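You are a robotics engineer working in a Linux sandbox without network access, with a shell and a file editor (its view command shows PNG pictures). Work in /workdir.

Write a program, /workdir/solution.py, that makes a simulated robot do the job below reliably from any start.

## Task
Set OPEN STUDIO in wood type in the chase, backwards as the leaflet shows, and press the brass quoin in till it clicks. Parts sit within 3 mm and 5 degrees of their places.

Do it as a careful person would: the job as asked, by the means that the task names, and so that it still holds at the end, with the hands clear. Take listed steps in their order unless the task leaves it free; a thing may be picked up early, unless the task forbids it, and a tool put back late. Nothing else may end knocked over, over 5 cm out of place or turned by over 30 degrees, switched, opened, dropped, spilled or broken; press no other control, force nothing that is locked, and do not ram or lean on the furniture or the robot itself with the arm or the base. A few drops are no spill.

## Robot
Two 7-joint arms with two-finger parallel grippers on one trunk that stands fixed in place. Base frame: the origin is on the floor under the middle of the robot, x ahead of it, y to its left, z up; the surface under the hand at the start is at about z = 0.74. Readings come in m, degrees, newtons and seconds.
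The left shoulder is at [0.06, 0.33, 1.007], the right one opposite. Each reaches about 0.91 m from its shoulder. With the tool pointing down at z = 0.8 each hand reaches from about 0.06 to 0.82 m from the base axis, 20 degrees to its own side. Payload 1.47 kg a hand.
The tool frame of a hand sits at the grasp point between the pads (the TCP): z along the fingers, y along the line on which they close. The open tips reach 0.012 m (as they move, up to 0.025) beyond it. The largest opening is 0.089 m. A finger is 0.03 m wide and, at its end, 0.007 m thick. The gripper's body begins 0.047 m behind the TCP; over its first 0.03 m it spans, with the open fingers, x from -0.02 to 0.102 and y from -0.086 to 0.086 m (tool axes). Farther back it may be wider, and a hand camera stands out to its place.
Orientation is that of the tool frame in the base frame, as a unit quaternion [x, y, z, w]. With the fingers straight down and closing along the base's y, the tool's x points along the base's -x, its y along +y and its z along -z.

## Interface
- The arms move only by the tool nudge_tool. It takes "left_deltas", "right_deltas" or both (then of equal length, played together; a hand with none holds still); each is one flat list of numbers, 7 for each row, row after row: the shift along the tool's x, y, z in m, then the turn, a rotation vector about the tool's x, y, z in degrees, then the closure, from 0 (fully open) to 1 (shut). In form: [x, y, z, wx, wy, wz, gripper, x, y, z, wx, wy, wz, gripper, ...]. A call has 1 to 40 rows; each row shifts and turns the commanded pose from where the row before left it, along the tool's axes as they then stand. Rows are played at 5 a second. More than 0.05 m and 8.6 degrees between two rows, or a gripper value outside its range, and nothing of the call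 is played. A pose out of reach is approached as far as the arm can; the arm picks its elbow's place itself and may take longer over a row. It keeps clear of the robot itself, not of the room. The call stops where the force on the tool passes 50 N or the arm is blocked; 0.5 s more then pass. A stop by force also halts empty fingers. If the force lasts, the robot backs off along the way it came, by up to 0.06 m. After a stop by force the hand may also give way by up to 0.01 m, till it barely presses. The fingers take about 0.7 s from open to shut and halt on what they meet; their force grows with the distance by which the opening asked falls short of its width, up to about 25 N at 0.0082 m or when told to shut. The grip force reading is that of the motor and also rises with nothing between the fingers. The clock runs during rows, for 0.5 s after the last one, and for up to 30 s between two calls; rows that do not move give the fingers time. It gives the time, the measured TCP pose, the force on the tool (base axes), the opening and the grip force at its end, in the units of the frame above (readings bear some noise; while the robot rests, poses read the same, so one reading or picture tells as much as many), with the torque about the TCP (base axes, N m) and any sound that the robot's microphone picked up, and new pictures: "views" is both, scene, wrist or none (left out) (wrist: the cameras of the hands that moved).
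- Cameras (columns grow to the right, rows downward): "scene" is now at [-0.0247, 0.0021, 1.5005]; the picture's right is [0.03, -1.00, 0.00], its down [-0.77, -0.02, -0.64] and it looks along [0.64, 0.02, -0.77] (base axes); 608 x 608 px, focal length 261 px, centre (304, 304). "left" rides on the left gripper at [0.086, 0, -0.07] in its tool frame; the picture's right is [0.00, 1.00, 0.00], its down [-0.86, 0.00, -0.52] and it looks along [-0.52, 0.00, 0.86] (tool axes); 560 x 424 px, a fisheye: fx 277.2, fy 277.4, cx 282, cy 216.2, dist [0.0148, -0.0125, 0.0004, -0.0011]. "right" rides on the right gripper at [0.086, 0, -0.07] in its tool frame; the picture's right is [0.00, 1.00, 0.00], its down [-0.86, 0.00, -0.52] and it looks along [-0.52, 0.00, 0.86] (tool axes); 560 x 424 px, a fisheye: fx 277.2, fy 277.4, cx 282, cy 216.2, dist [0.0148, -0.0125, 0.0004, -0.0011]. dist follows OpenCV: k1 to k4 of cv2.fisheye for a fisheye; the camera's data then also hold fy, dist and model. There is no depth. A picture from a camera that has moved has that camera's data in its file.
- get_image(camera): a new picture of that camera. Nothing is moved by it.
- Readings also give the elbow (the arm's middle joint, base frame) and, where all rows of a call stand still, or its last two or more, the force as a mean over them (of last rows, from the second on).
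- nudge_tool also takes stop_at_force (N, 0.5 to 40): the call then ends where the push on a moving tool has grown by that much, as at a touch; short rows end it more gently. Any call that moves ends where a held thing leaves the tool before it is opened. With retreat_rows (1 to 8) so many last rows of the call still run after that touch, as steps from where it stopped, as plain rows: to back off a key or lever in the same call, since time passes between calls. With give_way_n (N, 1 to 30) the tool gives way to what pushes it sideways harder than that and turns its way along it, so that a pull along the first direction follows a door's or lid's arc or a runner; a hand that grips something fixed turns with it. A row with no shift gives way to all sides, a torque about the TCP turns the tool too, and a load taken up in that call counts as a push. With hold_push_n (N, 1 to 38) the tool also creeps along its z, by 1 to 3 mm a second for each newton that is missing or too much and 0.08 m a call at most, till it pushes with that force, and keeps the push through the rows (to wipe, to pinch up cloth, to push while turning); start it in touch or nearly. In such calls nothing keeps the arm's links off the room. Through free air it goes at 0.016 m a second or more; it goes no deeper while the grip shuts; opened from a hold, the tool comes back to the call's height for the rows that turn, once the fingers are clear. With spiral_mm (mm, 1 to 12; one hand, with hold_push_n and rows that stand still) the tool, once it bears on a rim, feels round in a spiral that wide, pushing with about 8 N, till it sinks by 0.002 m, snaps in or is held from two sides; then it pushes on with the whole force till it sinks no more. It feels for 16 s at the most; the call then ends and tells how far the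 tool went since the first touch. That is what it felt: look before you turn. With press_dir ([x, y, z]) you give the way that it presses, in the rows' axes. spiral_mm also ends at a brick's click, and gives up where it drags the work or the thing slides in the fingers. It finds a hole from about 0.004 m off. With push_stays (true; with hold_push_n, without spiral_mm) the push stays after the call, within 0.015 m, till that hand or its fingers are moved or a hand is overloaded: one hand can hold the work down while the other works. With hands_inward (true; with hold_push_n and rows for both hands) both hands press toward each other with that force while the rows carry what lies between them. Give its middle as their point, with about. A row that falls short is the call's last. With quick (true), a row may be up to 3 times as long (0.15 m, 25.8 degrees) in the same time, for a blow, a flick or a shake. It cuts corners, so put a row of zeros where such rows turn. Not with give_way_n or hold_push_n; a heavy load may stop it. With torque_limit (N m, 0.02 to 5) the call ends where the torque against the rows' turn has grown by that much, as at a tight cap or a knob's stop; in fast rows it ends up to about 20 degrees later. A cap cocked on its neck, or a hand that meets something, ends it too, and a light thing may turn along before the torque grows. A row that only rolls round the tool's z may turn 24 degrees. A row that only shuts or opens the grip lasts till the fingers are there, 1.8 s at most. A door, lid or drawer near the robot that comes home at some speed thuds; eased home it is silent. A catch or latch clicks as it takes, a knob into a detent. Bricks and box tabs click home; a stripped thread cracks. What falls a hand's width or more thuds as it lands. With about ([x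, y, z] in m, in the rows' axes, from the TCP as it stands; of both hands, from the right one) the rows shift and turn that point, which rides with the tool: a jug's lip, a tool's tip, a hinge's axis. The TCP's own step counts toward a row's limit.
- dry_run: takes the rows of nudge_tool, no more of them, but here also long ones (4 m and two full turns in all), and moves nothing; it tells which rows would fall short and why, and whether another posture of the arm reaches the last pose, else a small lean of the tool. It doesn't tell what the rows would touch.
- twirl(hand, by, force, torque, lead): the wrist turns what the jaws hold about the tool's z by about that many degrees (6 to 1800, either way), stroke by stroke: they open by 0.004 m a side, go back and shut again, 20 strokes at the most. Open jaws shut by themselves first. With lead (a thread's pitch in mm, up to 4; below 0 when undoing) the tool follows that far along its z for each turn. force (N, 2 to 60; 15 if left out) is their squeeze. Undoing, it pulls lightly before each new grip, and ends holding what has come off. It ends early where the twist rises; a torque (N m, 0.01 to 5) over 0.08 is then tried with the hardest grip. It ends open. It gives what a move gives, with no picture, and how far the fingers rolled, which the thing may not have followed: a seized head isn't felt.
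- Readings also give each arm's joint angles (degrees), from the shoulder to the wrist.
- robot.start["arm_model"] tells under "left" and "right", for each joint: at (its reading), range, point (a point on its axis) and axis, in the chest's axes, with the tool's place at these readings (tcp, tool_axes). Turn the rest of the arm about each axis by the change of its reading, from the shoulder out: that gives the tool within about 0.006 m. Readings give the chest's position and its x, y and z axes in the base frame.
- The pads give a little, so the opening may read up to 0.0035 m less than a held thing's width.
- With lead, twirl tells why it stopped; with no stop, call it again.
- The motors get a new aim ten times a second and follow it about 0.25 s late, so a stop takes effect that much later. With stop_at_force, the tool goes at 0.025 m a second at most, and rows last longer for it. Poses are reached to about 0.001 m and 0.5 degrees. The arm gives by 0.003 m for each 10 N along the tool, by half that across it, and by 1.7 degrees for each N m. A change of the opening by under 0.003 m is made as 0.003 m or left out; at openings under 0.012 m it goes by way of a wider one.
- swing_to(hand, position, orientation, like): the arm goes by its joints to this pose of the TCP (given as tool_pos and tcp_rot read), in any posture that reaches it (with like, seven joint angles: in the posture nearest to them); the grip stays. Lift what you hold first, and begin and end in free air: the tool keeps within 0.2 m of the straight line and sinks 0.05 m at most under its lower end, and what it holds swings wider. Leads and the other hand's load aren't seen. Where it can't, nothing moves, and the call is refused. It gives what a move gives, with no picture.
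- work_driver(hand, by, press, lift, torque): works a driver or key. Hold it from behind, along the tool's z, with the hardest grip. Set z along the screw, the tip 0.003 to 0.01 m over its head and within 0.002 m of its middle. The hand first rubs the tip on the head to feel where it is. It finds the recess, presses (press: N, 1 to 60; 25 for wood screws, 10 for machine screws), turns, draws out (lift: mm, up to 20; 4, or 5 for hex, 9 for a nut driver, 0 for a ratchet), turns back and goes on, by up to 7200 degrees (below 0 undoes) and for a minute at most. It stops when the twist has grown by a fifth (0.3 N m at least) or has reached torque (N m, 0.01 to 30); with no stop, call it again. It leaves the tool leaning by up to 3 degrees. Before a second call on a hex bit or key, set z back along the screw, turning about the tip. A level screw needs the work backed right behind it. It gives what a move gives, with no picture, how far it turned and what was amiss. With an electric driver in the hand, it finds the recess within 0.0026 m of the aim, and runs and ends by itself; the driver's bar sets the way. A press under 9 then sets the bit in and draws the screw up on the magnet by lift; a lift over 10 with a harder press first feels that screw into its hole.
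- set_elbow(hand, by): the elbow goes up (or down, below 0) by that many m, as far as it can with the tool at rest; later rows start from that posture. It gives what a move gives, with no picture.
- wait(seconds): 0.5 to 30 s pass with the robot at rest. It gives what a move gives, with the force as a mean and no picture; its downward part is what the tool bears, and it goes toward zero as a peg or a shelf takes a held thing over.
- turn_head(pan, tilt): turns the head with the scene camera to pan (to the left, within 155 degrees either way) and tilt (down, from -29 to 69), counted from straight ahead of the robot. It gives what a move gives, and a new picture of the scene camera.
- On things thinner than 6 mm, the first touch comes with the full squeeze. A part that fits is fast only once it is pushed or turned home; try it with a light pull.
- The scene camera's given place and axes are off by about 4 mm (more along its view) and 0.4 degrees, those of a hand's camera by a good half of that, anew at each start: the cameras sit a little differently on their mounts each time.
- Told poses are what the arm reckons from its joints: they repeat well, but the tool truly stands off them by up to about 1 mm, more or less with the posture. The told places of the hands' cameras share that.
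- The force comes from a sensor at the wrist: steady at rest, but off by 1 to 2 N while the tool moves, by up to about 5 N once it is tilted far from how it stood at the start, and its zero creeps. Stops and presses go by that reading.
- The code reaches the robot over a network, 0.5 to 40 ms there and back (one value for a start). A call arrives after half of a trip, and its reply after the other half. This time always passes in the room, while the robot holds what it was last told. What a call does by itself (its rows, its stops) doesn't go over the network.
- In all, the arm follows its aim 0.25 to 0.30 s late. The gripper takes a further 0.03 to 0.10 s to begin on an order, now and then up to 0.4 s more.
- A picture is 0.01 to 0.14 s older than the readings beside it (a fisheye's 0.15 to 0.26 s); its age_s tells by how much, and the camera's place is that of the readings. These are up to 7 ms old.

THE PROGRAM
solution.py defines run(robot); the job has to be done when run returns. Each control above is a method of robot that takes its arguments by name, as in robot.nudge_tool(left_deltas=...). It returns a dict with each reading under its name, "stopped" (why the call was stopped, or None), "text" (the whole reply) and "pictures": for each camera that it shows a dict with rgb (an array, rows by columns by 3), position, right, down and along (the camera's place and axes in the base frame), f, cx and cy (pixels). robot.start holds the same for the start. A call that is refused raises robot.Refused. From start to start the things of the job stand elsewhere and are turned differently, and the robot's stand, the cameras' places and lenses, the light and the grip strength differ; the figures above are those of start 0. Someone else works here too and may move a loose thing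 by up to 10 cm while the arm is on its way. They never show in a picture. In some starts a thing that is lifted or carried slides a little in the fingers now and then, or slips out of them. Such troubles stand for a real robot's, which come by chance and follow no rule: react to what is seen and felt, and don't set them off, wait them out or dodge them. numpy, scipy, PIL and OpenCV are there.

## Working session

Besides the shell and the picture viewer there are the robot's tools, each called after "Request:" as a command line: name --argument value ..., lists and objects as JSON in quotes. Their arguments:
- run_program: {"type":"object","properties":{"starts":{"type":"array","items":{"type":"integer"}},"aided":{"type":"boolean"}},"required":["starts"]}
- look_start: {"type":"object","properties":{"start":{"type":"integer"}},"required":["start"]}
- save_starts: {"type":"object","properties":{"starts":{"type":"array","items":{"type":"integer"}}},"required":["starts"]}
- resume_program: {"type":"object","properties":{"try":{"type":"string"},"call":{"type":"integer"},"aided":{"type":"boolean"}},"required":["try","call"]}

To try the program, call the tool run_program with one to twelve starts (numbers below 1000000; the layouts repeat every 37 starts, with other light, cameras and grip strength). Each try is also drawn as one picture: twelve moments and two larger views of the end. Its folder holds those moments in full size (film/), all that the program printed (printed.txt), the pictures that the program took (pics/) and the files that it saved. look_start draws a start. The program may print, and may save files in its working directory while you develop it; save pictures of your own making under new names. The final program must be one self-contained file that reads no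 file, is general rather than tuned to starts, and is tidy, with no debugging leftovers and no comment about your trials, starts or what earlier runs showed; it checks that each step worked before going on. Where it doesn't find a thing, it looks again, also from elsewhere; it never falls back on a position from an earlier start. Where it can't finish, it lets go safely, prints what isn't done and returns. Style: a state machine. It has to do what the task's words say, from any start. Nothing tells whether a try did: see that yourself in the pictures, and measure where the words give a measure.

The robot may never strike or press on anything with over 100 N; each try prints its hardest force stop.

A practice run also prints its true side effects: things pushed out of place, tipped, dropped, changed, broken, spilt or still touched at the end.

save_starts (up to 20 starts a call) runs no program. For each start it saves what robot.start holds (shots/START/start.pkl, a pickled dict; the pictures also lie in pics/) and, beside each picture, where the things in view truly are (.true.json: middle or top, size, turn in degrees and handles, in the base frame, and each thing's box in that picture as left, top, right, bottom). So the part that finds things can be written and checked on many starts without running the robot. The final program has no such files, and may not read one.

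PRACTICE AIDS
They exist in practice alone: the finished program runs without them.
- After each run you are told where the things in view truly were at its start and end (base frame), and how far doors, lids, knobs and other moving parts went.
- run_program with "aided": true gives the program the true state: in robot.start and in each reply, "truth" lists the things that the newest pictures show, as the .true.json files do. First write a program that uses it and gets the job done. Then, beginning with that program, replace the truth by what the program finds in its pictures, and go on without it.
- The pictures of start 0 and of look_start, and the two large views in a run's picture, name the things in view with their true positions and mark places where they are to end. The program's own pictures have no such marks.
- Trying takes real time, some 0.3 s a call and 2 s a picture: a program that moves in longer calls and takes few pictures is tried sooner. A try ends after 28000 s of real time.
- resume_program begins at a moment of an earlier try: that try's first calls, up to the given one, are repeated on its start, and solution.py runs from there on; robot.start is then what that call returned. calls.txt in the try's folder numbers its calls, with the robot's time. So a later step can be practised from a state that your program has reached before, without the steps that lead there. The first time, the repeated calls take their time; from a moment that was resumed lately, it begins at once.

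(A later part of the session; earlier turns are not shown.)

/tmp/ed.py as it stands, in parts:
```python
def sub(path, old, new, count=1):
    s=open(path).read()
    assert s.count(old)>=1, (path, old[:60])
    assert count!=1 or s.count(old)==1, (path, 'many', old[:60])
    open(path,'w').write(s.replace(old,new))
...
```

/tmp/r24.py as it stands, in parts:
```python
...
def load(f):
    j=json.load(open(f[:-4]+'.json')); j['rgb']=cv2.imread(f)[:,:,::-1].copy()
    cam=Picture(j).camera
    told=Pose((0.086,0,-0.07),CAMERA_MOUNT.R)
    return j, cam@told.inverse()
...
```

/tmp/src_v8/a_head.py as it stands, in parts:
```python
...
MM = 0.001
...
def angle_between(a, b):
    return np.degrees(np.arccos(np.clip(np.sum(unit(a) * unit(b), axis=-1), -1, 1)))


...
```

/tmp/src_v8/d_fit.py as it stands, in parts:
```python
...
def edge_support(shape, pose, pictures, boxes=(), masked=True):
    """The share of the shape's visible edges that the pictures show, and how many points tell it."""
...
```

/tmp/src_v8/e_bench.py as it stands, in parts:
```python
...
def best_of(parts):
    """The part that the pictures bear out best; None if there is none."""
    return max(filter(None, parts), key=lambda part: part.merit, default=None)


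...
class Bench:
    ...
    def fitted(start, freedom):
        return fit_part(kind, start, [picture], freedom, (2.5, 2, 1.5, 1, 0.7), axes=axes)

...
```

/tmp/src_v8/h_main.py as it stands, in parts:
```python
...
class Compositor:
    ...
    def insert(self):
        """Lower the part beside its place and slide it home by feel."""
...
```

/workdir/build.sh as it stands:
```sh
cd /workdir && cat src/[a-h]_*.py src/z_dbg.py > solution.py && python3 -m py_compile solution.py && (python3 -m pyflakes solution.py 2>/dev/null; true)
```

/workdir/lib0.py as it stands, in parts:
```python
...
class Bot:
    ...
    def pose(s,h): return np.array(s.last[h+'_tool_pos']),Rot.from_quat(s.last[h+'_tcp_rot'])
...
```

View /tmp/o.png

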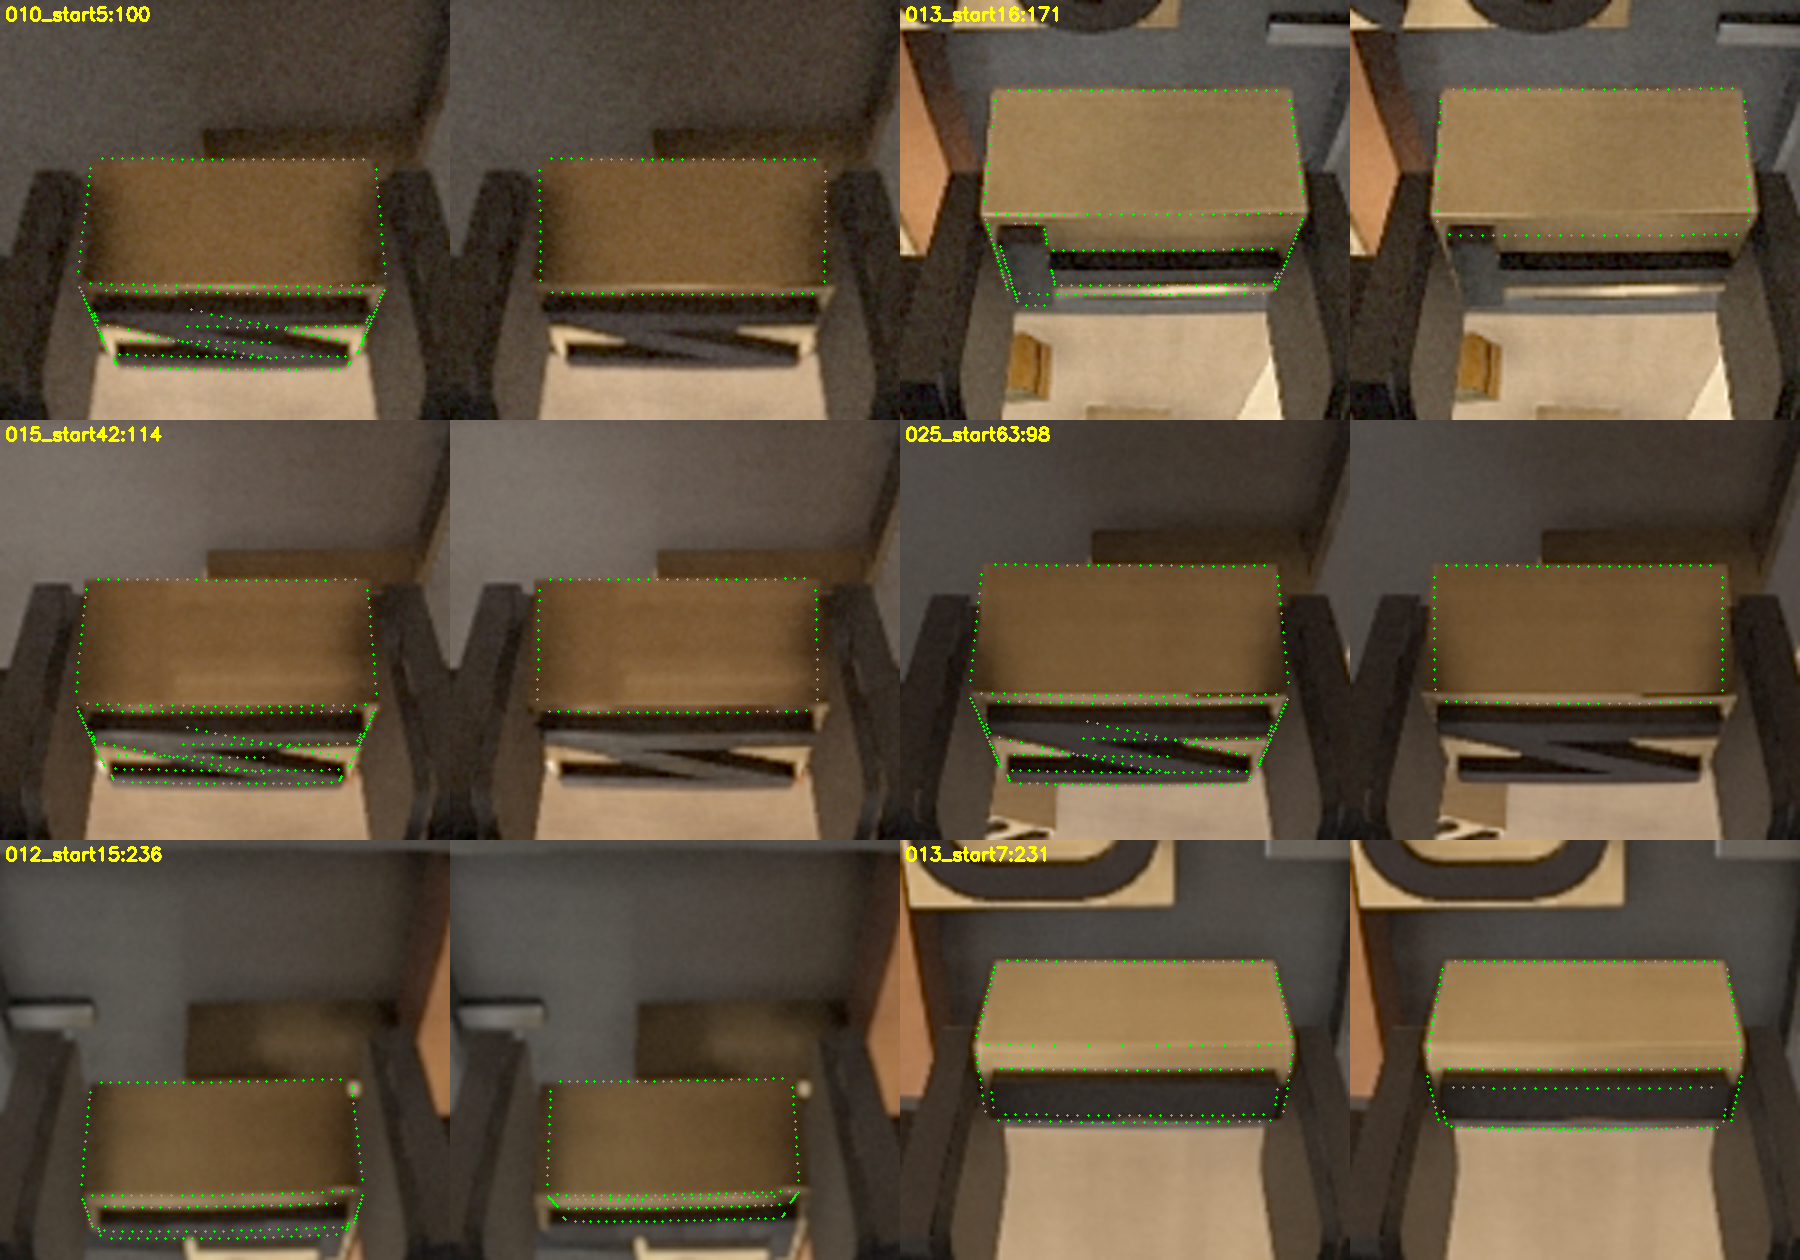

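```bash
cd /workdir; ls; md5sum src/*.py | head -20; grep -n "def find_in_hand" -A75 src/e_bench.py; cat /tmp/hand_e.py
```

```text
__pycache__
build.sh
build_fault.sh
build_final.py
dev.py
lib0.py
pics
replay.py
runs
shots
show_truth.py
solution.py
src
start0
vis.py
211cd52cd742d47b3ea2908647f8d132  src/a_head.py
1165a400e0e524f5d2f377930e7132ed  src/b_shapes.py
9d52a3a97f63eb000cdff33f894cec3a  src/c_picture.py
b449556f06139ea0930ace21dced9463  src/d_fit.py
9ac602d9cb1ca8144f35650eed82e0ab  src/e_bench.py
9e761e1c52a0d09324bbf08994554983  src/f_arm.py
fdbb720b4ae26940510e5764d0a9f011  src/g_plan.py
8990fb66e050494557dcbf9283d8fb98  src/h_main.py
5721dabbe89307d9ae140dc1ebab8c52  src/survey_dev.py
3877d1b97f93cb2ebe0ac8cbe82d0967  src/y_fault.py
5d1f62f953a36f37e89dce198d93a4c3  src/z_dbg.py
618:def find_in_hand(kind, expected, picture):
619-    """The held part: as it was taken, unless the picture clearly shows that it slid down or turned between the pads."""
620-    shape, across = SHAPES[kind], picture.tool.R[:, 1]
621-    axes = np.column_stack([unit(np.cross(across, UP)), across, UP])
622-
623-    def fitted(start, freedom):
624-        return fit_part(kind, start, [picture], freedom, (2.5, 2, 1.5, 1, 0.7), axes=axes)
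625-
626-    still = fitted(expected, (1.5 * MM, 0.3 * MM, 0.15 * MM, 1, 1, 1))
627-    slides = np.array(list(itertools.product(np.arange(-9, 10, 3) * MM, np.arange(0, -13, -3) * MM, range(-32, 33, 8))))
628-    slides[:, 2] *= min(1, 0.03 / shape.half.max())
629-    places = expected.p + slides[:, :2] @ axes[:, ::2].T
630-    turned = turn(axes[:, 1], slides[:, 2]) @ expected.R
631-    evidence = colour_evidence(shape, places, turned, [picture])[0]
632-    slid = [fitted(start, (3 * MM, 0.3 * MM, 0.01, 1, 20, 1))
633-            for start in [expected] + [Pose(places[k], turned[k]) for k in np.argsort(-evidence)[:3]]]
634-    slid = [part for part in slid if part.merit > 1.2 * still.merit and part.edges > still.edges + 0.06
635-            and part.pose.p[2] < expected.p[2] + 2 * MM]
636-    return best_of(slid + [still])
import sys; sys.path.insert(0,'/workdir')
from replay import *
import replay, multiprocessing as mp
cv2.setNumThreads(1)
def case(d):
    b=Bench(Pose(*d['chase']),Pose(*d['board']))
    pic=HandPicture(d['data'],Pose(*d['tool']),d['gap'],Pose(*d['mount'])); b.read_colours(pic)
    return pic,pic.tool@Pose(*d['held'])
def job(f):
    out=[]
    for d in pickle.load(open(f,'rb')):
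        pic,ex=case(d); of=replay.fit_part; C=[]
        def fp(*a,**k):
            C.append(of(*a,**k)); return C[-1]
        replay.fit_part=fp; p=find_in_hand(d['kind'],ex,pic); replay.fit_part=of
        rows=[]
        for c in C:
            ch=ex.inverse()@c.pose
            rows.append(dict(p=ch.p*1000,rot=Rotation.from_matrix(ch.R).as_rotvec(degrees=True)[1],c=c.colour,e=c.edges,ev=c.evidence,merit=c.merit,n=edge_support(c.shape,c.pose,[pic])[1],pose=(c.pose.p,c.pose.R),dz=(c.pose.p-ex.p)[2]*1000))
        out.append(dict(name=d['name'],call=d['call'],kind=d['kind'],rows=rows,chosen=C.index(p),lean=tool_angles(pic.tool.R)[1]))
    return out
def show(r): return '[%.1f %.1f] %.0f c%.2f e%.2f n%d ev%.0f'%(r['p'][0],r['p'][2],r['rot'],r['c'],r['e'],r['n'],r['ev'])
if __name__=='__main__':
    with mp.get_context('spawn').Pool(2) as P: res=sum(P.map(job,sorted(glob.glob('/tmp/handx/*.pkl')),1),[])
    pickle.dump(res,open(f'/tmp/hand_{sys.argv[1]}.pkl','wb')); print(len(res))
    for x in res:
        if x['chosen']: print(x['name'],x['call'],x['kind'],'lean %.0f'%x['lean'],'| still',show(x['rows'][0]),'| slid',show(x['rows'][x['chosen']]))
```

```bash
cd /workdir; cat > /tmp/hand_r.py <<'E'
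import pickle,numpy as np
res=pickle.load(open('/tmp/hand_old.pkl','rb'))
def show(r): return '[%.1f %.1f] %.0f c%.2f e%.2f n%d m%.0f'%(r['p'][0],r['p'][2],r['rot'],r['c'],r['e'],r['n'],r['merit'])
for x in res:
    if x['chosen']:
        s,r=x['rows'][0],x['rows'][x['chosen']]
        print(x['name'],x['call'],x['kind'],'lean %.0f'%x['lean'],'| still',show(s),'| slid',show(r),'| ratio %.2f %.2f'%(r['e']*r['n']/(s['e']*s['n']),r['n']/s['n']))
E
python3 /tmp/hand_r.py; grep -n "def edge_support" -A32 src/d_fit.py; grep -n "^class Part" -A45 src/*.py | head -80; grep -n "def fit_part" -A30 src/*.py
```

```text
010_start5 100 N lean 22 | still [-0.4 -0.0] 0 c0.56 e0.54 n203 m210 | slid [-3.2 -10.3] -34 c0.46 e0.87 n52 m346 | ratio 0.41 0.26
010_start8 229 D lean 0 | still [-1.2 0.1] -1 c0.55 e0.59 n183 m289 | slid [-0.0 1.6] -1 c0.54 e0.69 n182 m390 | ratio 1.17 0.99
011_start2 130 P lean -0 | still [-0.1 0.1] -1 c0.63 e0.58 n162 m310 | slid [0.8 1.4] -1 c0.62 e0.67 n161 m397 | ratio 1.13 0.99
011_start2 189 N lean -7 | still [0.4 0.1] 0 c0.63 e0.69 n204 m476 | slid [1.5 1.5] 0 c0.63 e0.79 n204 m622 | ratio 1.14 1.00
011_start3 38 O lean 15 | still [0.3 0.1] 1 c0.61 e0.48 n180 m194 | slid [2.1 1.5] 0 c0.61 e0.58 n177 m291 | ratio 1.21 0.98
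011_start3 78 P lean 0 | still [-0.4 0.1] -1 c0.68 e0.65 n165 m416 | slid [0.7 1.5] -1 c0.67 e0.73 n163 m515 | ratio 1.11 0.99
011_start3 150 N lean 0 | still [0.1 0.1] -1 c0.61 e0.55 n205 m284 | slid [1.2 1.6] -0 c0.61 e0.65 n204 m399 | ratio 1.17 1.00
011_start3 289 D lean 0 | still [-0.1 0.1] -1 c0.57 e0.51 n199 m227 | slid [1.0 1.8] -0 c0.56 e0.62 n197 m320 | ratio 1.18 0.99
012_start1 40 O lean -0 | still [-0.2 0.1] -1 c0.64 e0.56 n184 m309 | slid [0.3 0.8] -1 c0.62 e0.63 n183 m377 | ratio 1.11 0.99
012_start1 77 E lean 0 | still [-0.8 0.1] -1 c0.71 e0.66 n160 m416 | slid [-0.1 1.1] -1 c0.71 e0.73 n157 m517 | ratio 1.09 0.98
012_start1 98 N lean 0 | still [-0.6 0.1] -1 c0.62 e0.51 n203 m255 | slid [0.7 1.9] 1 c0.61 e0.61 n201 m356 | ratio 1.17 0.99
012_start1 128 spacer lean 0 | still [0.4 0.1] 1 c0.97 e0.87 n93 m819 | slid [1.1 1.2] 2 c0.97 e0.96 n92 m1003 | ratio 1.10 0.99
012_start10 40 O lean -0 | still [0.7 0.1] 0 c0.61 e0.64 n180 m373 | slid [-0.3 1.3] 0 c0.62 e0.70 n178 m458 | ratio 1.09 0.99
012_start13 61 P lean 0 | still [0.9 0.1] -1 c0.59 e0.63 n167 m331 | slid [1.7 1.1] -1 c0.61 e0.70 n165 m422 | ratio 1.10 0.99
012_start13 178 T lean 0 | still [0.8 0.1] 1 c0.68 e0.66 n134 m420 | slid [-0.4 1.6] 0 c0.66 e0.78 n133 m561 | ratio 1.17 0.99
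012_start13 255 O lean 0 | still [-0.1 0.1] -1 c0.61 e0.67 n187 m423 | slid [0.8 1.4] -0 c0.63 e0.75 n186 m546 | ratio 1.12 0.99
012_start15 236 I lean 15 | still [-0.8 0.0] 0 c0.65 e0.52 n133 m177 | slid [-12.4 -8.0] -15 c0.79 e0.59 n155 m259 | ratio 1.32 1.17
012_start7 21 spacer lean -0 | still [2.2 -0.0] -1 c0.85 e0.56 n76 m305 | slid [-0.7 -3.1] -2 c0.86 e0.83 n77 m661 | ratio 1.49 1.01
012_start7 270 I lean 0 | still [-0.9 -0.0] -2 c0.51 e0.49 n127 m123 | slid [0.6 -1.9] 3 c0.70 e0.88 n134 m533 | ratio 1.91 1.06
013_start12 267 O lean 0 | still [-0.5 0.1] -0 c0.61 e0.61 n192 m345 | slid [0.6 1.5] -0 c0.62 e0.70 n191 m464 | ratio 1.14 0.99
013_start14 39 O lean 1 | still [0.3 0.1] -1 c0.55 e0.64 n182 m344 | slid [1.1 1.1] -1 c0.55 e0.70 n181 m414 | ratio 1.09 0.99
013_start14 59 P lean 0 | still [2.5 -0.0] -2 c0.55 e0.44 n163 m154 | slid [0.8 -2.6] 3 c0.60 e0.68 n167 m403 | ratio 1.57 1.02
013_start14 182 S lean -0 | still [2.5 -0.1] 1 c0.60 e0.61 n160 m308 | slid [0.8 -2.4] -0 c0.61 e0.74 n161 m459 | ratio 1.22 1.01
013_start15 38 O lean -0 | still [0.2 -0.0] 1 c0.64 e0.57 n182 m320 | slid [0.2 0.1] -2 c0.68 e0.67 n182 m461 | ratio 1.18 1.00
013_start16 38 O lean 0 | still [2.4 -0.1] 1 c0.51 e0.43 n187 m147 | slid [0.3 -3.2] 2 c0.57 e0.71 n191 m443 | ratio 1.67 1.02
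013_start16 117 spacer lean 0 | still [2.0 -0.1] 4 c0.97 e0.71 n96 m556 | slid [0.0 -2.6] 4 c0.97 e0.96 n97 m1009 | ratio 1.36 1.01
013_start16 171 T lean 22 | still [-0.3 0.2] 1 c0.60 e0.71 n147 m387 | slid [-0.1 -3.7] -23 c0.83 e0.80 n62 m513 | ratio 0.48 0.42
013_start17 38 O lean -0 | still [0.2 0.1] -1 c0.61 e0.56 n182 m291 | slid [1.3 1.6] -1 c0.62 e0.65 n180 m405 | ratio 1.16 0.99
013_start17 57 P lean -7 | still [-0.6 0.1] -1 c0.66 e0.64 n170 m388 | slid [0.4 2.0] -0 c0.67 e0.80 n167 m624 | ratio 1.24 0.98
013_start18 78 E lean 7 | still [1.2 -0.0] -2 c0.55 e0.56 n165 m228 | slid [0.3 -1.6] 2 c0.62 e0.73 n168 m439 | ratio 1.33 1.02
013_start19 31 spacer lean 0 | still [0.1 -0.1] -0 c0.86 e0.76 n77 m560 | slid [1.6 -1.5] -1 c0.87 e0.84 n77 m706 | ratio 1.11 1.00
013_start7 151 S lean 0 | still [-1.3 0.1] 1 c0.66 e0.63 n157 m362 | slid [-0.4 1.5] -1 c0.63 e0.76 n153 m498 | ratio 1.17 0.97
013_start7 231 I lean 0 | still [0.1 -0.0] 0 c0.71 e0.59 n138 m248 | slid [-0.8 0.4] -11 c0.61 e0.75 n134 m353 | ratio 1.23 0.97
014_start1 57 P lean -0 | still [0.3 0.1] 0 c0.69 e0.57 n166 m322 | slid [-0.8 1.3] -0 c0.71 e0.66 n162 m435 | ratio 1.11 0.98
014_start1 207 S lean -0 | still [-0.7 0.1] 0 c0.63 e0.59 n159 m302 | slid [0.0 1.2] -2 c0.63 e0.68 n153 m397 | ratio 1.11 0.96
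014_start10 64 P lean 0 | still [-1.4 0.1] -1 c0.60 e0.56 n163 m267 | slid [-0.4 1.5] -0 c0.60 e0.65 n162 m360 | ratio 1.15 0.99
014_start9 290 O lean -0 | still [-0.4 0.1] 1 c0.63 e0.63 n187 m380 | slid [0.1 0.9] -1 c0.63 e0.75 n186 m547 | ratio 1.20 0.99
015_start12 125 spacer lean 0 | still [0.4 -0.1] -0 c0.84 e0.82 n91 m634 | slid [0.0 -0.8] 3 c0.89 e0.88 n92 m771 | ratio 1.09 1.01
015_start19 172 T lean 0 | still [-0.2 0.1] 1 c0.72 e0.66 n146 m447 | slid [-0.1 0.4] -2 c0.73 e0.75 n143 m583 | ratio 1.11 0.98
015_start19 206 D lean -0 | still [-0.7 0.1] -1 c0.68 e0.61 n190 m374 | slid [0.1 1.2] -0 c0.67 e0.67 n190 m453 | ratio 1.10 1.00
015_start42 114 N lean 22 | still [-0.4 0.1] -2 c0.60 e0.37 n204 m108 | slid [-4.7 -8.1] -25 c0.90 e0.79 n50 m483 | ratio 0.52 0.25
016_start79 39 O lean 0 | still [1.0 0.1] -0 c0.66 e0.58 n176 m335 | slid [-0.8 1.7] 1 c0.67 e0.69 n178 m481 | ratio 1.21 1.01
016_start79 68 P lean -0 | still [-1.1 0.1] -2 c0.63 e0.55 n160 m278 | slid [0.4 2.0] -1 c0.64 e0.68 n159 m425 | ratio 1.22 0.99
016_start79 104 N lean 23 | still [-1.9 0.1] 1 c0.45 e0.48 n204 m135 | slid [2.1 1.5] 0 c0.48 e0.58 n201 m211 | ratio 1.20 0.99
016_start79 132 N lean -15 | still [-0.2 0.1] -1 c0.52 e0.56 n209 m257 | slid [0.7 1.8] -1 c0.52 e0.63 n200 m327 | ratio 1.08 0.96
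016_start79 219 S lean -0 | still [-0.2 0.1] -1 c0.61 e0.59 n158 m291 | slid [1.0 1.8] -1 c0.59 e0.69 n156 m388 | ratio 1.16 0.99
016_start79 255 U lean 0 | still [-0.5 0.1] -1 c0.59 e0.56 n189 m273 | slid [0.8 1.9] -1 c0.58 e0.67 n185 m381 | ratio 1.17 0.98
016_start79 273 D lean 8 | still [0.3 0.1] 1 c0.56 e0.52 n188 m221 | slid [-1.5 2.0] 0 c0.57 e0.59 n185 m292 | ratio 1.12 0.98
016_start79 327 O lean 0 | still [-0.3 0.1] -0 c0.62 e0.59 n186 m327 | slid [1.1 1.7] -1 c0.63 e0.71 n185 m478 | ratio 1.19 0.99
016_start86 160 stick lean -0 | still [0.3 0.1] -1 c0.82 e0.79 n130 m950 | slid [0.1 1.8] 0 c0.84 e0.90 n116 m1256 | ratio 1.01 0.89
016_start86 223 U lean 0 | still [-0.5 -0.0] -0 c0.31 e0.14 n185 m9 | slid [-0.6 -3.8] 4 c0.50 e0.65 n193 m311 | ratio 4.78 1.04
016_start93 128 spacer lean -0 | still [2.3 0.0] -0 c0.35 e0.27 n78 m29 | slid [0.2 -6.2] 5 c0.91 e0.92 n90 m865 | ratio 3.92 1.15
016_start93 193 T lean -0 | still [2.6 -0.1] 3 c0.62 e0.50 n151 m222 | slid [0.1 -3.5] 1 c0.70 e0.76 n153 m567 | ratio 1.52 1.01
017_start39 318 D lean -0 | still [0.1 0.1] 1 c0.61 e0.56 n185 m285 | slid [-1.2 1.5] 1 c0.61 e0.63 n182 m362 | ratio 1.11 0.98
017_start40 162 N lean -0 | still [1.4 0.0] -3 c0.56 e0.40 n203 m139 | slid [0.0 -2.5] 2 c0.64 e0.67 n209 m448 | ratio 1.71 1.03
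017_start40 308 U lean 0 | still [1.0 -0.1] 2 c0.50 e0.59 n194 m256 | slid [-0.1 -1.8] 2 c0.51 e0.68 n196 m344 | ratio 1.17 1.01
017_start41 21 spacer lean 0 | still [1.0 -0.1] 3 c0.97 e0.83 n85 m763 | slid [0.2 -1.0] 4 c0.97 e0.92 n85 m941 | ratio 1.11 1.00
017_start46 43 O lean 0 | still [0.1 -0.0] 0 c0.17 e0.09 n183 m2 | slid [-0.2 -6.8] 3 c0.64 e0.73 n199 m532 | ratio 8.61 1.09
017_start46 73 P lean 0 | still [-1.3 0.1] 1 c0.54 e0.56 n161 m236 | slid [0.3 -2.3] 3 c0.63 e0.62 n164 m347 | ratio 1.14 1.02
017_start46 238 T lean -0 | still [-0.1 0.1] -0 c0.67 e0.70 n144 m460 | slid [0.1 0.4] -1 c0.67 e0.77 n144 m564 | ratio 1.11 1.00
017_start46 309 D lean -0 | still [0.0 0.1] -0 c0.65 e0.62 n193 m375 | slid [0.7 1.2] 0 c0.63 e0.70 n191 m473 | ratio 1.13 0.99
017_start48 86 P lean 8 | still [-0.6 0.1] -1 c0.56 e0.49 n162 m190 | slid [0.8 1.6] -0 c0.57 e0.57 n160 m263 | ratio 1.15 0.99
017_start48 217 spacer lean -0 | still [0.7 0.0] 1 c0.96 e0.67 n79 m486 | slid [-0.5 1.3] 2 c0.96 e0.76 n77 m624 | ratio 1.11 0.97
017_start48 353 D lean 7 | still [-0.7 0.1] -0 c0.43 e0.56 n200 m198 | slid [0.3 1.3] 0 c0.43 e0.66 n199 m284 | ratio 1.18 0.99
018_start39 120 N lean -7 | still [0.6 0.1] -0 c0.66 e0.66 n205 m454 | slid [-0.8 1.8] 0 c0.66 e0.78 n202 m643 | ratio 1.17 0.99
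018_start39 139 spacer lean -1 | still [0.5 0.0] 0 c0.93 e0.61 n81 m386 | slid [-1.1 2.0] -4 c0.92 e0.72 n77 m543 | ratio 1.13 0.95
018_start39 213 S lean -0 | still [-0.8 0.1] -1 c0.60 e0.63 n154 m327 | slid [0.4 1.6] -1 c0.57 e0.71 n153 m399 | ratio 1.13 0.99
018_start39 272 U lean -0 | still [-2.6 -0.1] 1 c0.54 e0.59 n182 m275 | slid [-0.9 -2.5] 3 c0.56 e0.68 n188 m381 | ratio 1.19 1.03
018_start39 327 O lean 0 | still [-0.3 0.1] 1 c0.61 e0.63 n184 m374 | slid [-1.5 1.4] 1 c0.60 e0.73 n183 m483 | ratio 1.14 0.99
018_start44 62 P lean 0 | still [0.4 0.1] 0 c0.67 e0.51 n163 m248 | slid [-1.4 1.8] -9 c0.69 e0.61 n161 m372 | ratio 1.18 0.99
018_start44 288 I lean 0 | still [1.6 -0.1] 3 c0.59 e0.56 n144 m174 | slid [0.1 -2.1] 2 c0.57 e0.65 n146 m236 | ratio 1.19 1.01
019_start41 222 S lean -0 | still [-1.4 -0.1] -1 c0.70 e0.58 n159 m325 | slid [-0.1 -1.8] 1 c0.69 e0.68 n162 m439 | ratio 1.19 1.02
019_start41 234 S lean -1 | still [-1.6 -0.1] -1 c0.65 e0.59 n159 m308 | slid [0.2 -2.5] -0 c0.69 e0.74 n161 m525 | ratio 1.29 1.01
019_start47 175 N lean 0 | still [0.1 0.1] -0 c0.62 e0.54 n205 m284 | slid [1.1 1.3] -0 c0.63 e0.61 n204 m366 | ratio 1.12 1.00
019_start47 277 U lean -0 | still [-0.2 0.1] -1 c0.50 e0.58 n186 m248 | slid [0.8 1.4] -0 c0.50 e0.65 n184 m306 | ratio 1.10 0.99
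019_start53 101 O lean -0 | still [-0.3 0.1] -0 c0.54 e0.64 n183 m342 | slid [0.6 1.2] -0 c0.54 e0.72 n181 m422 | ratio 1.10 0.99
020_start37 150 N lean -0 | still [-0.5 0.1] -0 c0.60 e0.56 n205 m290 | slid [0.6 1.5] 1 c0.60 e0.64 n204 m392 | ratio 1.15 1.00
020_start53 132 P lean -0 | still [1.3 -0.1] 1 c0.58 e0.54 n163 m240 | slid [-0.2 -2.1] -0 c0.59 e0.63 n163 m329 | ratio 1.17 1.00
020_start53 220 spacer lean 0 | still [0.8 -0.1] -0 c0.98 e0.74 n91 m610 | slid [0.1 -1.2] 4 c0.98 e0.86 n94 m811 | ratio 1.19 1.03
020_start53 326 D lean 0 | still [0.9 -0.0] -2 c0.58 e0.46 n191 m186 | slid [0.5 -1.4] 4 c0.66 e0.67 n200 m453 | ratio 1.53 1.05
021_start76 338 stick lean -0 | still [0.3 -0.3] 1 c0.83 e0.86 n132 m1183 | slid [0.5 -1.5] 0 c0.84 e0.94 n137 m1434 | ratio 1.14 1.04
021_start79 38 O lean -0 | still [-0.6 0.1] -1 c0.63 e0.56 n182 m301 | slid [0.8 2.0] -1 c0.64 e0.69 n180 m459 | ratio 1.21 0.99
024_start26 132 N lean 23 | still [-0.6 0.1] 0 c0.57 e0.55 n205 m224 | slid [1.6 -8.4] 28 c0.88 e0.95 n52 m695 | ratio 0.44 0.25
024_start26 167 N lean 23 | still [0.2 -0.0] -0 c0.59 e0.61 n199 m291 | slid [6.0 -12.1] 35 c0.68 e0.82 n51 m465 | ratio 0.34 0.26
025_start26 113 spacer lean -0 | still [-0.3 0.0] 1 c0.94 e0.78 n91 m652 | slid [0.0 0.4] 3 c0.96 e0.86 n92 m796 | ratio 1.11 1.01
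025_start63 56 P lean 0 | still [-0.2 0.1] -1 c0.62 e0.57 n175 m294 | slid [0.6 1.3] -1 c0.64 e0.66 n175 m407 | ratio 1.16 1.00
025_start63 98 N lean 22 | still [0.9 0.1] 0 c0.58 e0.66 n205 m327 | slid [-4.9 -11.2] -31 c0.84 e0.86 n54 m582 | ratio 0.34 0.26
025_start63 278 I lean -0 | still [-0.5 0.1] -1 c0.70 e0.73 n135 m375 | slid [0.8 1.8] 1 c0.69 e0.83 n135 m472 | ratio 1.13 1.00
66:def edge_support(shape, pose, pictures, boxes=(), masked=True):
67-    """The share of the shape's visible edges that the pictures show, and how many points tell it."""
68-    found = [measure_edges(shape, pose, picture, 1.2 * MM, boxes, masked) for picture in pictures]
69-    values = [m[2] * np.exp(-(m[1] / 1.3) ** 2) for m in found if m is not None]
70-    if not values:
71-        return 0.0, 0
72-    values = np.concatenate(values)
73-    return float(values.mean()), len(values)
74-
75-
76-def find_mount(shots, mount):
77-    """The camera's true pose on the hand, from the open fingers in pictures (data, tool pose)."""
78-    fingers = open_fingers_shape()
79-    pictures = [HandPicture(data, Pose((0, 0, 0)), FULL_GAP, mount) for data, _ in shots]
80-    seen = fit(fingers, Pose((0, 0, 0)), pictures, (0.003, 0.003, 0.003, 0.03, 0.03, 0.03),
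81-               (6, 5, 3, 2, 1, 1), masked=False)
82-    return seen.inverse() @ mount, edge_support(fingers, seen, pictures, masked=False)[0]
83-
84-
src/e_bench.py:107:class Part:
src/e_bench.py-108-    """One piece of type or furniture, and where it was last seen."""
src/e_bench.py-109-
src/e_bench.py-110-    def __init__(self, kind, pose):
src/e_bench.py-111-        self.kind, self.shape, self.pose = kind, SHAPES[kind], pose
src/e_bench.py-112-        if kind in ('spacer', 'stick') and pose.tilt > 90:
src/e_bench.py-113-            self.pose = Pose(pose.p, pose.R @ turn((1, 0, 0), 180))
src/e_bench.py-114-        self.colour = self.edges = self.evidence = 0.0
src/e_bench.py-115-        self.views = []
src/e_bench.py-116-
src/e_bench.py-117-    @property
src/e_bench.py-118-    def box(self):
src/e_bench.py-119-        return self.pose, self.shape.half
src/e_bench.py-120-
src/e_bench.py-121-    @property
src/e_bench.py-122-    def merit(self):
src/e_bench.py-123-        doubt = dict(quoin=0.85, stick=0.85, spacer=0.95).get(self.kind, 1) if self.pose.tilt > 45 else 1
src/e_bench.py-124-        return doubt * self.evidence * self.edges ** 2
src/e_bench.py-125-
src/e_bench.py-126-    @property
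src/e_bench.py-127-    def unreadable(self):
src/e_bench.py-128-        """Whether it's a letter that doesn't lie face up."""
src/e_bench.py-129-        return self.kind in LETTER_WIDTHS and self.pose.tilt > 50
src/e_bench.py-130-
src/e_bench.py-131-    @property
src/e_bench.py-132-    def confirmed(self):
src/e_bench.py-133-        return self.colour > 0.25 and self.edges > 0.45 or self.colour > 0.1 and self.edges > 0.65
src/e_bench.py-134-
src/e_bench.py-135-    @property
src/e_bench.py-136-    def belied(self):
src/e_bench.py-137-        return self.colour + 2 * self.edges < 1
src/e_bench.py-138-
src/e_bench.py-139-    def judge(self, pictures, boxes=()):
src/e_bench.py-140-        """Note how well pictures bear the pose out."""
src/e_bench.py-141-        evidence, area = colour_evidence(self.shape, self.pose.p[None], self.pose.R[None], pictures, boxes)
src/e_bench.py-142-        self.evidence, self.colour = max(evidence[0], 0), evidence[0] / max(area[0], 100)
src/e_bench.py-143-        self.edges = edge_support(self.shape, self.pose, pictures, boxes)[0]
src/e_bench.py-144-        if self.kind == 'quoin':
src/e_bench.py-145-            self.evidence *= 1 + 0.7 * slit_evidence(self.pose, pictures, boxes)
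src/e_bench.py-146-        self.views = pictures
src/e_bench.py-147-        return self
src/e_bench.py-148-
src/e_bench.py-149-
src/e_bench.py-150-def best_of(parts):
src/e_bench.py-151-    """The part that the pictures bear out best; None if there is none."""
src/e_bench.py-152-    return max(filter(None, parts), key=lambda part: part.merit, default=None)
src/e_bench.py:155:def fit_part(kind, pose, pictures, freedom, reaches, boxes=(), axes=np.eye(3)):
src/e_bench.py-156-    """Fit and judge a part. A stick's long edges don't tell where it lies along them, so its ends are sought first."""
src/e_bench.py-157-    shape = SHAPES[kind]
src/e_bench.py-158-    if kind == 'stick':
src/e_bench.py-159-        pose = fit(shape, pose, pictures, freedom, reaches[:3], boxes, axes)
src/e_bench.py-160-        shifts = np.arange(-18, 19) * MM
src/e_bench.py-161-        places = pose.p + np.outer(shifts, pose.R[:, 0])
src/e_bench.py-162-        ends, beyond = (colour_evidence(probe, places, np.array([pose.R] * len(shifts)), pictures, boxes)[0]
src/e_bench.py-163-                        for probe in (STICK_ENDS, BEYOND_STICK))
src/e_bench.py-164-        pose = Pose(places[np.argmax(ends - 0.5 * beyond - 3 * np.abs(shifts) / MM)], pose.R)
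src/e_bench.py-165-    return Part(kind, fit(shape, pose, pictures, freedom, reaches, boxes, axes)).judge(pictures, boxes)
src/e_bench.py-166-
src/e_bench.py-167-
src/e_bench.py-168-class Slot:
src/e_bench.py-169-    """A part's place in the chase when all is pushed up to the far right corner.
src/e_bench.py-170-
src/e_bench.py-171-    The part is lowered a little off and slid up by feel: along the ways in
src/e_bench.py-172-    early while its foot is above the wall, along those in late before it's let
src/e_bench.py-173-    go. Type is let go short of its row, where the fingers have room beside it;
src/e_bench.py-174-    sticks and quoin are let go in place from the height drop, eased off their
src/e_bench.py-175-    row first so that it doesn't flick them over.
src/e_bench.py-176-    """
src/e_bench.py-177-
src/e_bench.py-178-    def __init__(self, kind, x, y, early, late, short=0.0, drop=0.8 * MM):
src/e_bench.py-179-        self.kind, self.early, self.late, self.short, self.drop = kind, early, late, short, drop
src/e_bench.py-180-        self.ease = 0 if short else 0.7 * MM
src/e_bench.py-181-        self.place = np.array([x, y, SHAPES[kind].half[2]])
src/e_bench.py-182-        self.part = None
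src/e_bench.py-183-
src/e_bench.py-184-
src/e_bench.py-185-def forme():
```

```bash
cd /workdir; cat /tmp/ed.py | head -30; grep -n "def tilt" -B3 -A25 src/a_head.py; grep -n "def angle\|def turn_between\|as_rotvec" src/[a-h]*.py
```

```text
def sub(path, old, new, count=1):
    s=open(path).read()
    assert s.count(old)>=1, (path, old[:60])
    assert count!=1 or s.count(old)==1, (path, 'many', old[:60])
    open(path,'w').write(s.replace(old,new))
def between(path, a, b, new):
    s=open(path).read(); i=s.index(a); j=s.index(b,i) if b else len(s)
    open(path,'w').write(s[:i]+new+s[j:])
A,B,C,D,E,F,G,H,Z=['/workdir/src/'+n+'.py' for n in 'a_head b_shapes c_picture d_fit e_bench f_arm g_plan h_main z_dbg'.split()]
67-        return np.degrees(np.arctan2(self.R[1, 0], self.R[0, 0]))
68-
69-    @property
70:    def tilt(self):
71-        return angle_between(self.R[:, 2], UP)
72-
73-
src/a_head.py:30:def angle_between(a, b):
src/f_arm.py:58:    spin = Rotation.from_matrix(end.R @ start.R.T).as_rotvec()
src/f_arm.py:101:    def angles_at(self, pose):
src/f_arm.py:148:            spin = Rotation.from_matrix(here.R.T @ there.R).as_rotvec(degrees=True)
src/h_main.py:461:            dbg('in hand', change.p * 1000, Rotation.from_matrix(change.R).as_rotvec(degrees=True), part.colour, part.edges, 'chase', seen, chase.to_local(bench.chase.p)[:2] * 1000, bench.chase.yaw, show=not seen or not part.confirmed or np.linalg.norm(change.p) > 3 * MM)
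```

```bash
cd /workdir; python3 - <<'E'
import sys; sys.path.insert(0,'/tmp')
from ed import *
sub(E,"""    slid = [part for part in slid if part.merit > 1.2 * still.merit and part.edges > still.edges + 0.06
            and part.pose.p[2] < expected.p[2] + 2 * MM]
    return best_of(slid + [still])""","""    return best_of([still, *filter(clearly_better, slid)])""")
sub(E,"""    still = fitted(expected, (1.5 * MM, 0.3 * MM, 0.15 * MM, 1, 1, 1))
""","""    def edge_points(part):
        return np.prod(edge_support(shape, part.pose, [picture]))

    def clearly_better(part):
        margin = np.interp(angle_between(part.pose.R[:, 2], expected.R[:, 2]), (5, 15), (0.06, 0.25))
        return (part.merit > 1.2 * still.merit and part.edges > still.edges + margin
                and edge_points(part) > edge_points(still) and part.pose.p[2] < expected.p[2] + 2 * MM)

    still = fitted(expected, (1.5 * MM, 0.3 * MM, 0.15 * MM, 1, 1, 1))
""")
E
sh build.sh; time python3 /tmp/hand_e.py new > /tmp/hand_new.txt; wc -l /tmp/hand_new.txt; python3 - <<'E'
import pickle
o=pickle.load(open('/tmp/hand_old.pkl','rb')); n=pickle.load(open('/tmp/hand_new.pkl','rb'))
def show(r): return '[%.1f %.1f] %.0f c%.2f e%.2f n%d m%.0f'%(r['p'][0],r['p'][2],r['rot'],r['c'],r['e'],r['n'],r['merit'])
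for a,b in zip(o,n):
    if a['chosen']!=b['chosen']: print(a['name'],a['call'],a['kind'],show(a['rows'][a['chosen']]),'->',b['chosen'],show(b['rows'][b['chosen']]))
E
```

```text
83 /tmp/hand_new.txt
010_start5 100 N [-3.2 -10.3] -34 c0.46 e0.87 n52 m346 -> 0 [-0.4 -0.0] 0 c0.56 e0.54 n203 m210
012_start15 236 I [-12.4 -8.0] -15 c0.79 e0.59 n155 m259 -> 1 [-4.1 -2.2] -4 c0.66 e0.62 n137 m257
013_start16 171 T [-0.1 -3.7] -23 c0.83 e0.80 n62 m513 -> 1 [1.3 1.1] 0 c0.60 e0.80 n146 m491
013_start7 231 I [-0.8 0.4] -11 c0.61 e0.75 n134 m353 -> 0 [0.1 -0.0] 0 c0.71 e0.59 n138 m248
015_start42 114 N [-4.7 -8.1] -25 c0.90 e0.79 n50 m483 -> 1 [1.9 1.7] 0 c0.58 e0.57 n202 m242
018_start44 62 P [-1.4 1.8] -9 c0.69 e0.61 n161 m372 -> 0 [0.4 0.1] 0 c0.67 e0.51 n163 m248
024_start26 132 N [1.6 -8.4] 28 c0.88 e0.95 n52 m695 -> 0 [-0.6 0.1] 0 c0.57 e0.55 n205 m224
024_start26 167 N [6.0 -12.1] 35 c0.68 e0.82 n51 m465 -> 0 [0.2 -0.0] -0 c0.59 e0.61 n199 m291
025_start63 98 N [-4.9 -11.2] -31 c0.84 e0.86 n54 m582 -> 0 [0.9 0.1] 0 c0.58 e0.66 n205 m327
real	1m23.437s
user	2m40.770s
sys	0m2.378s
```

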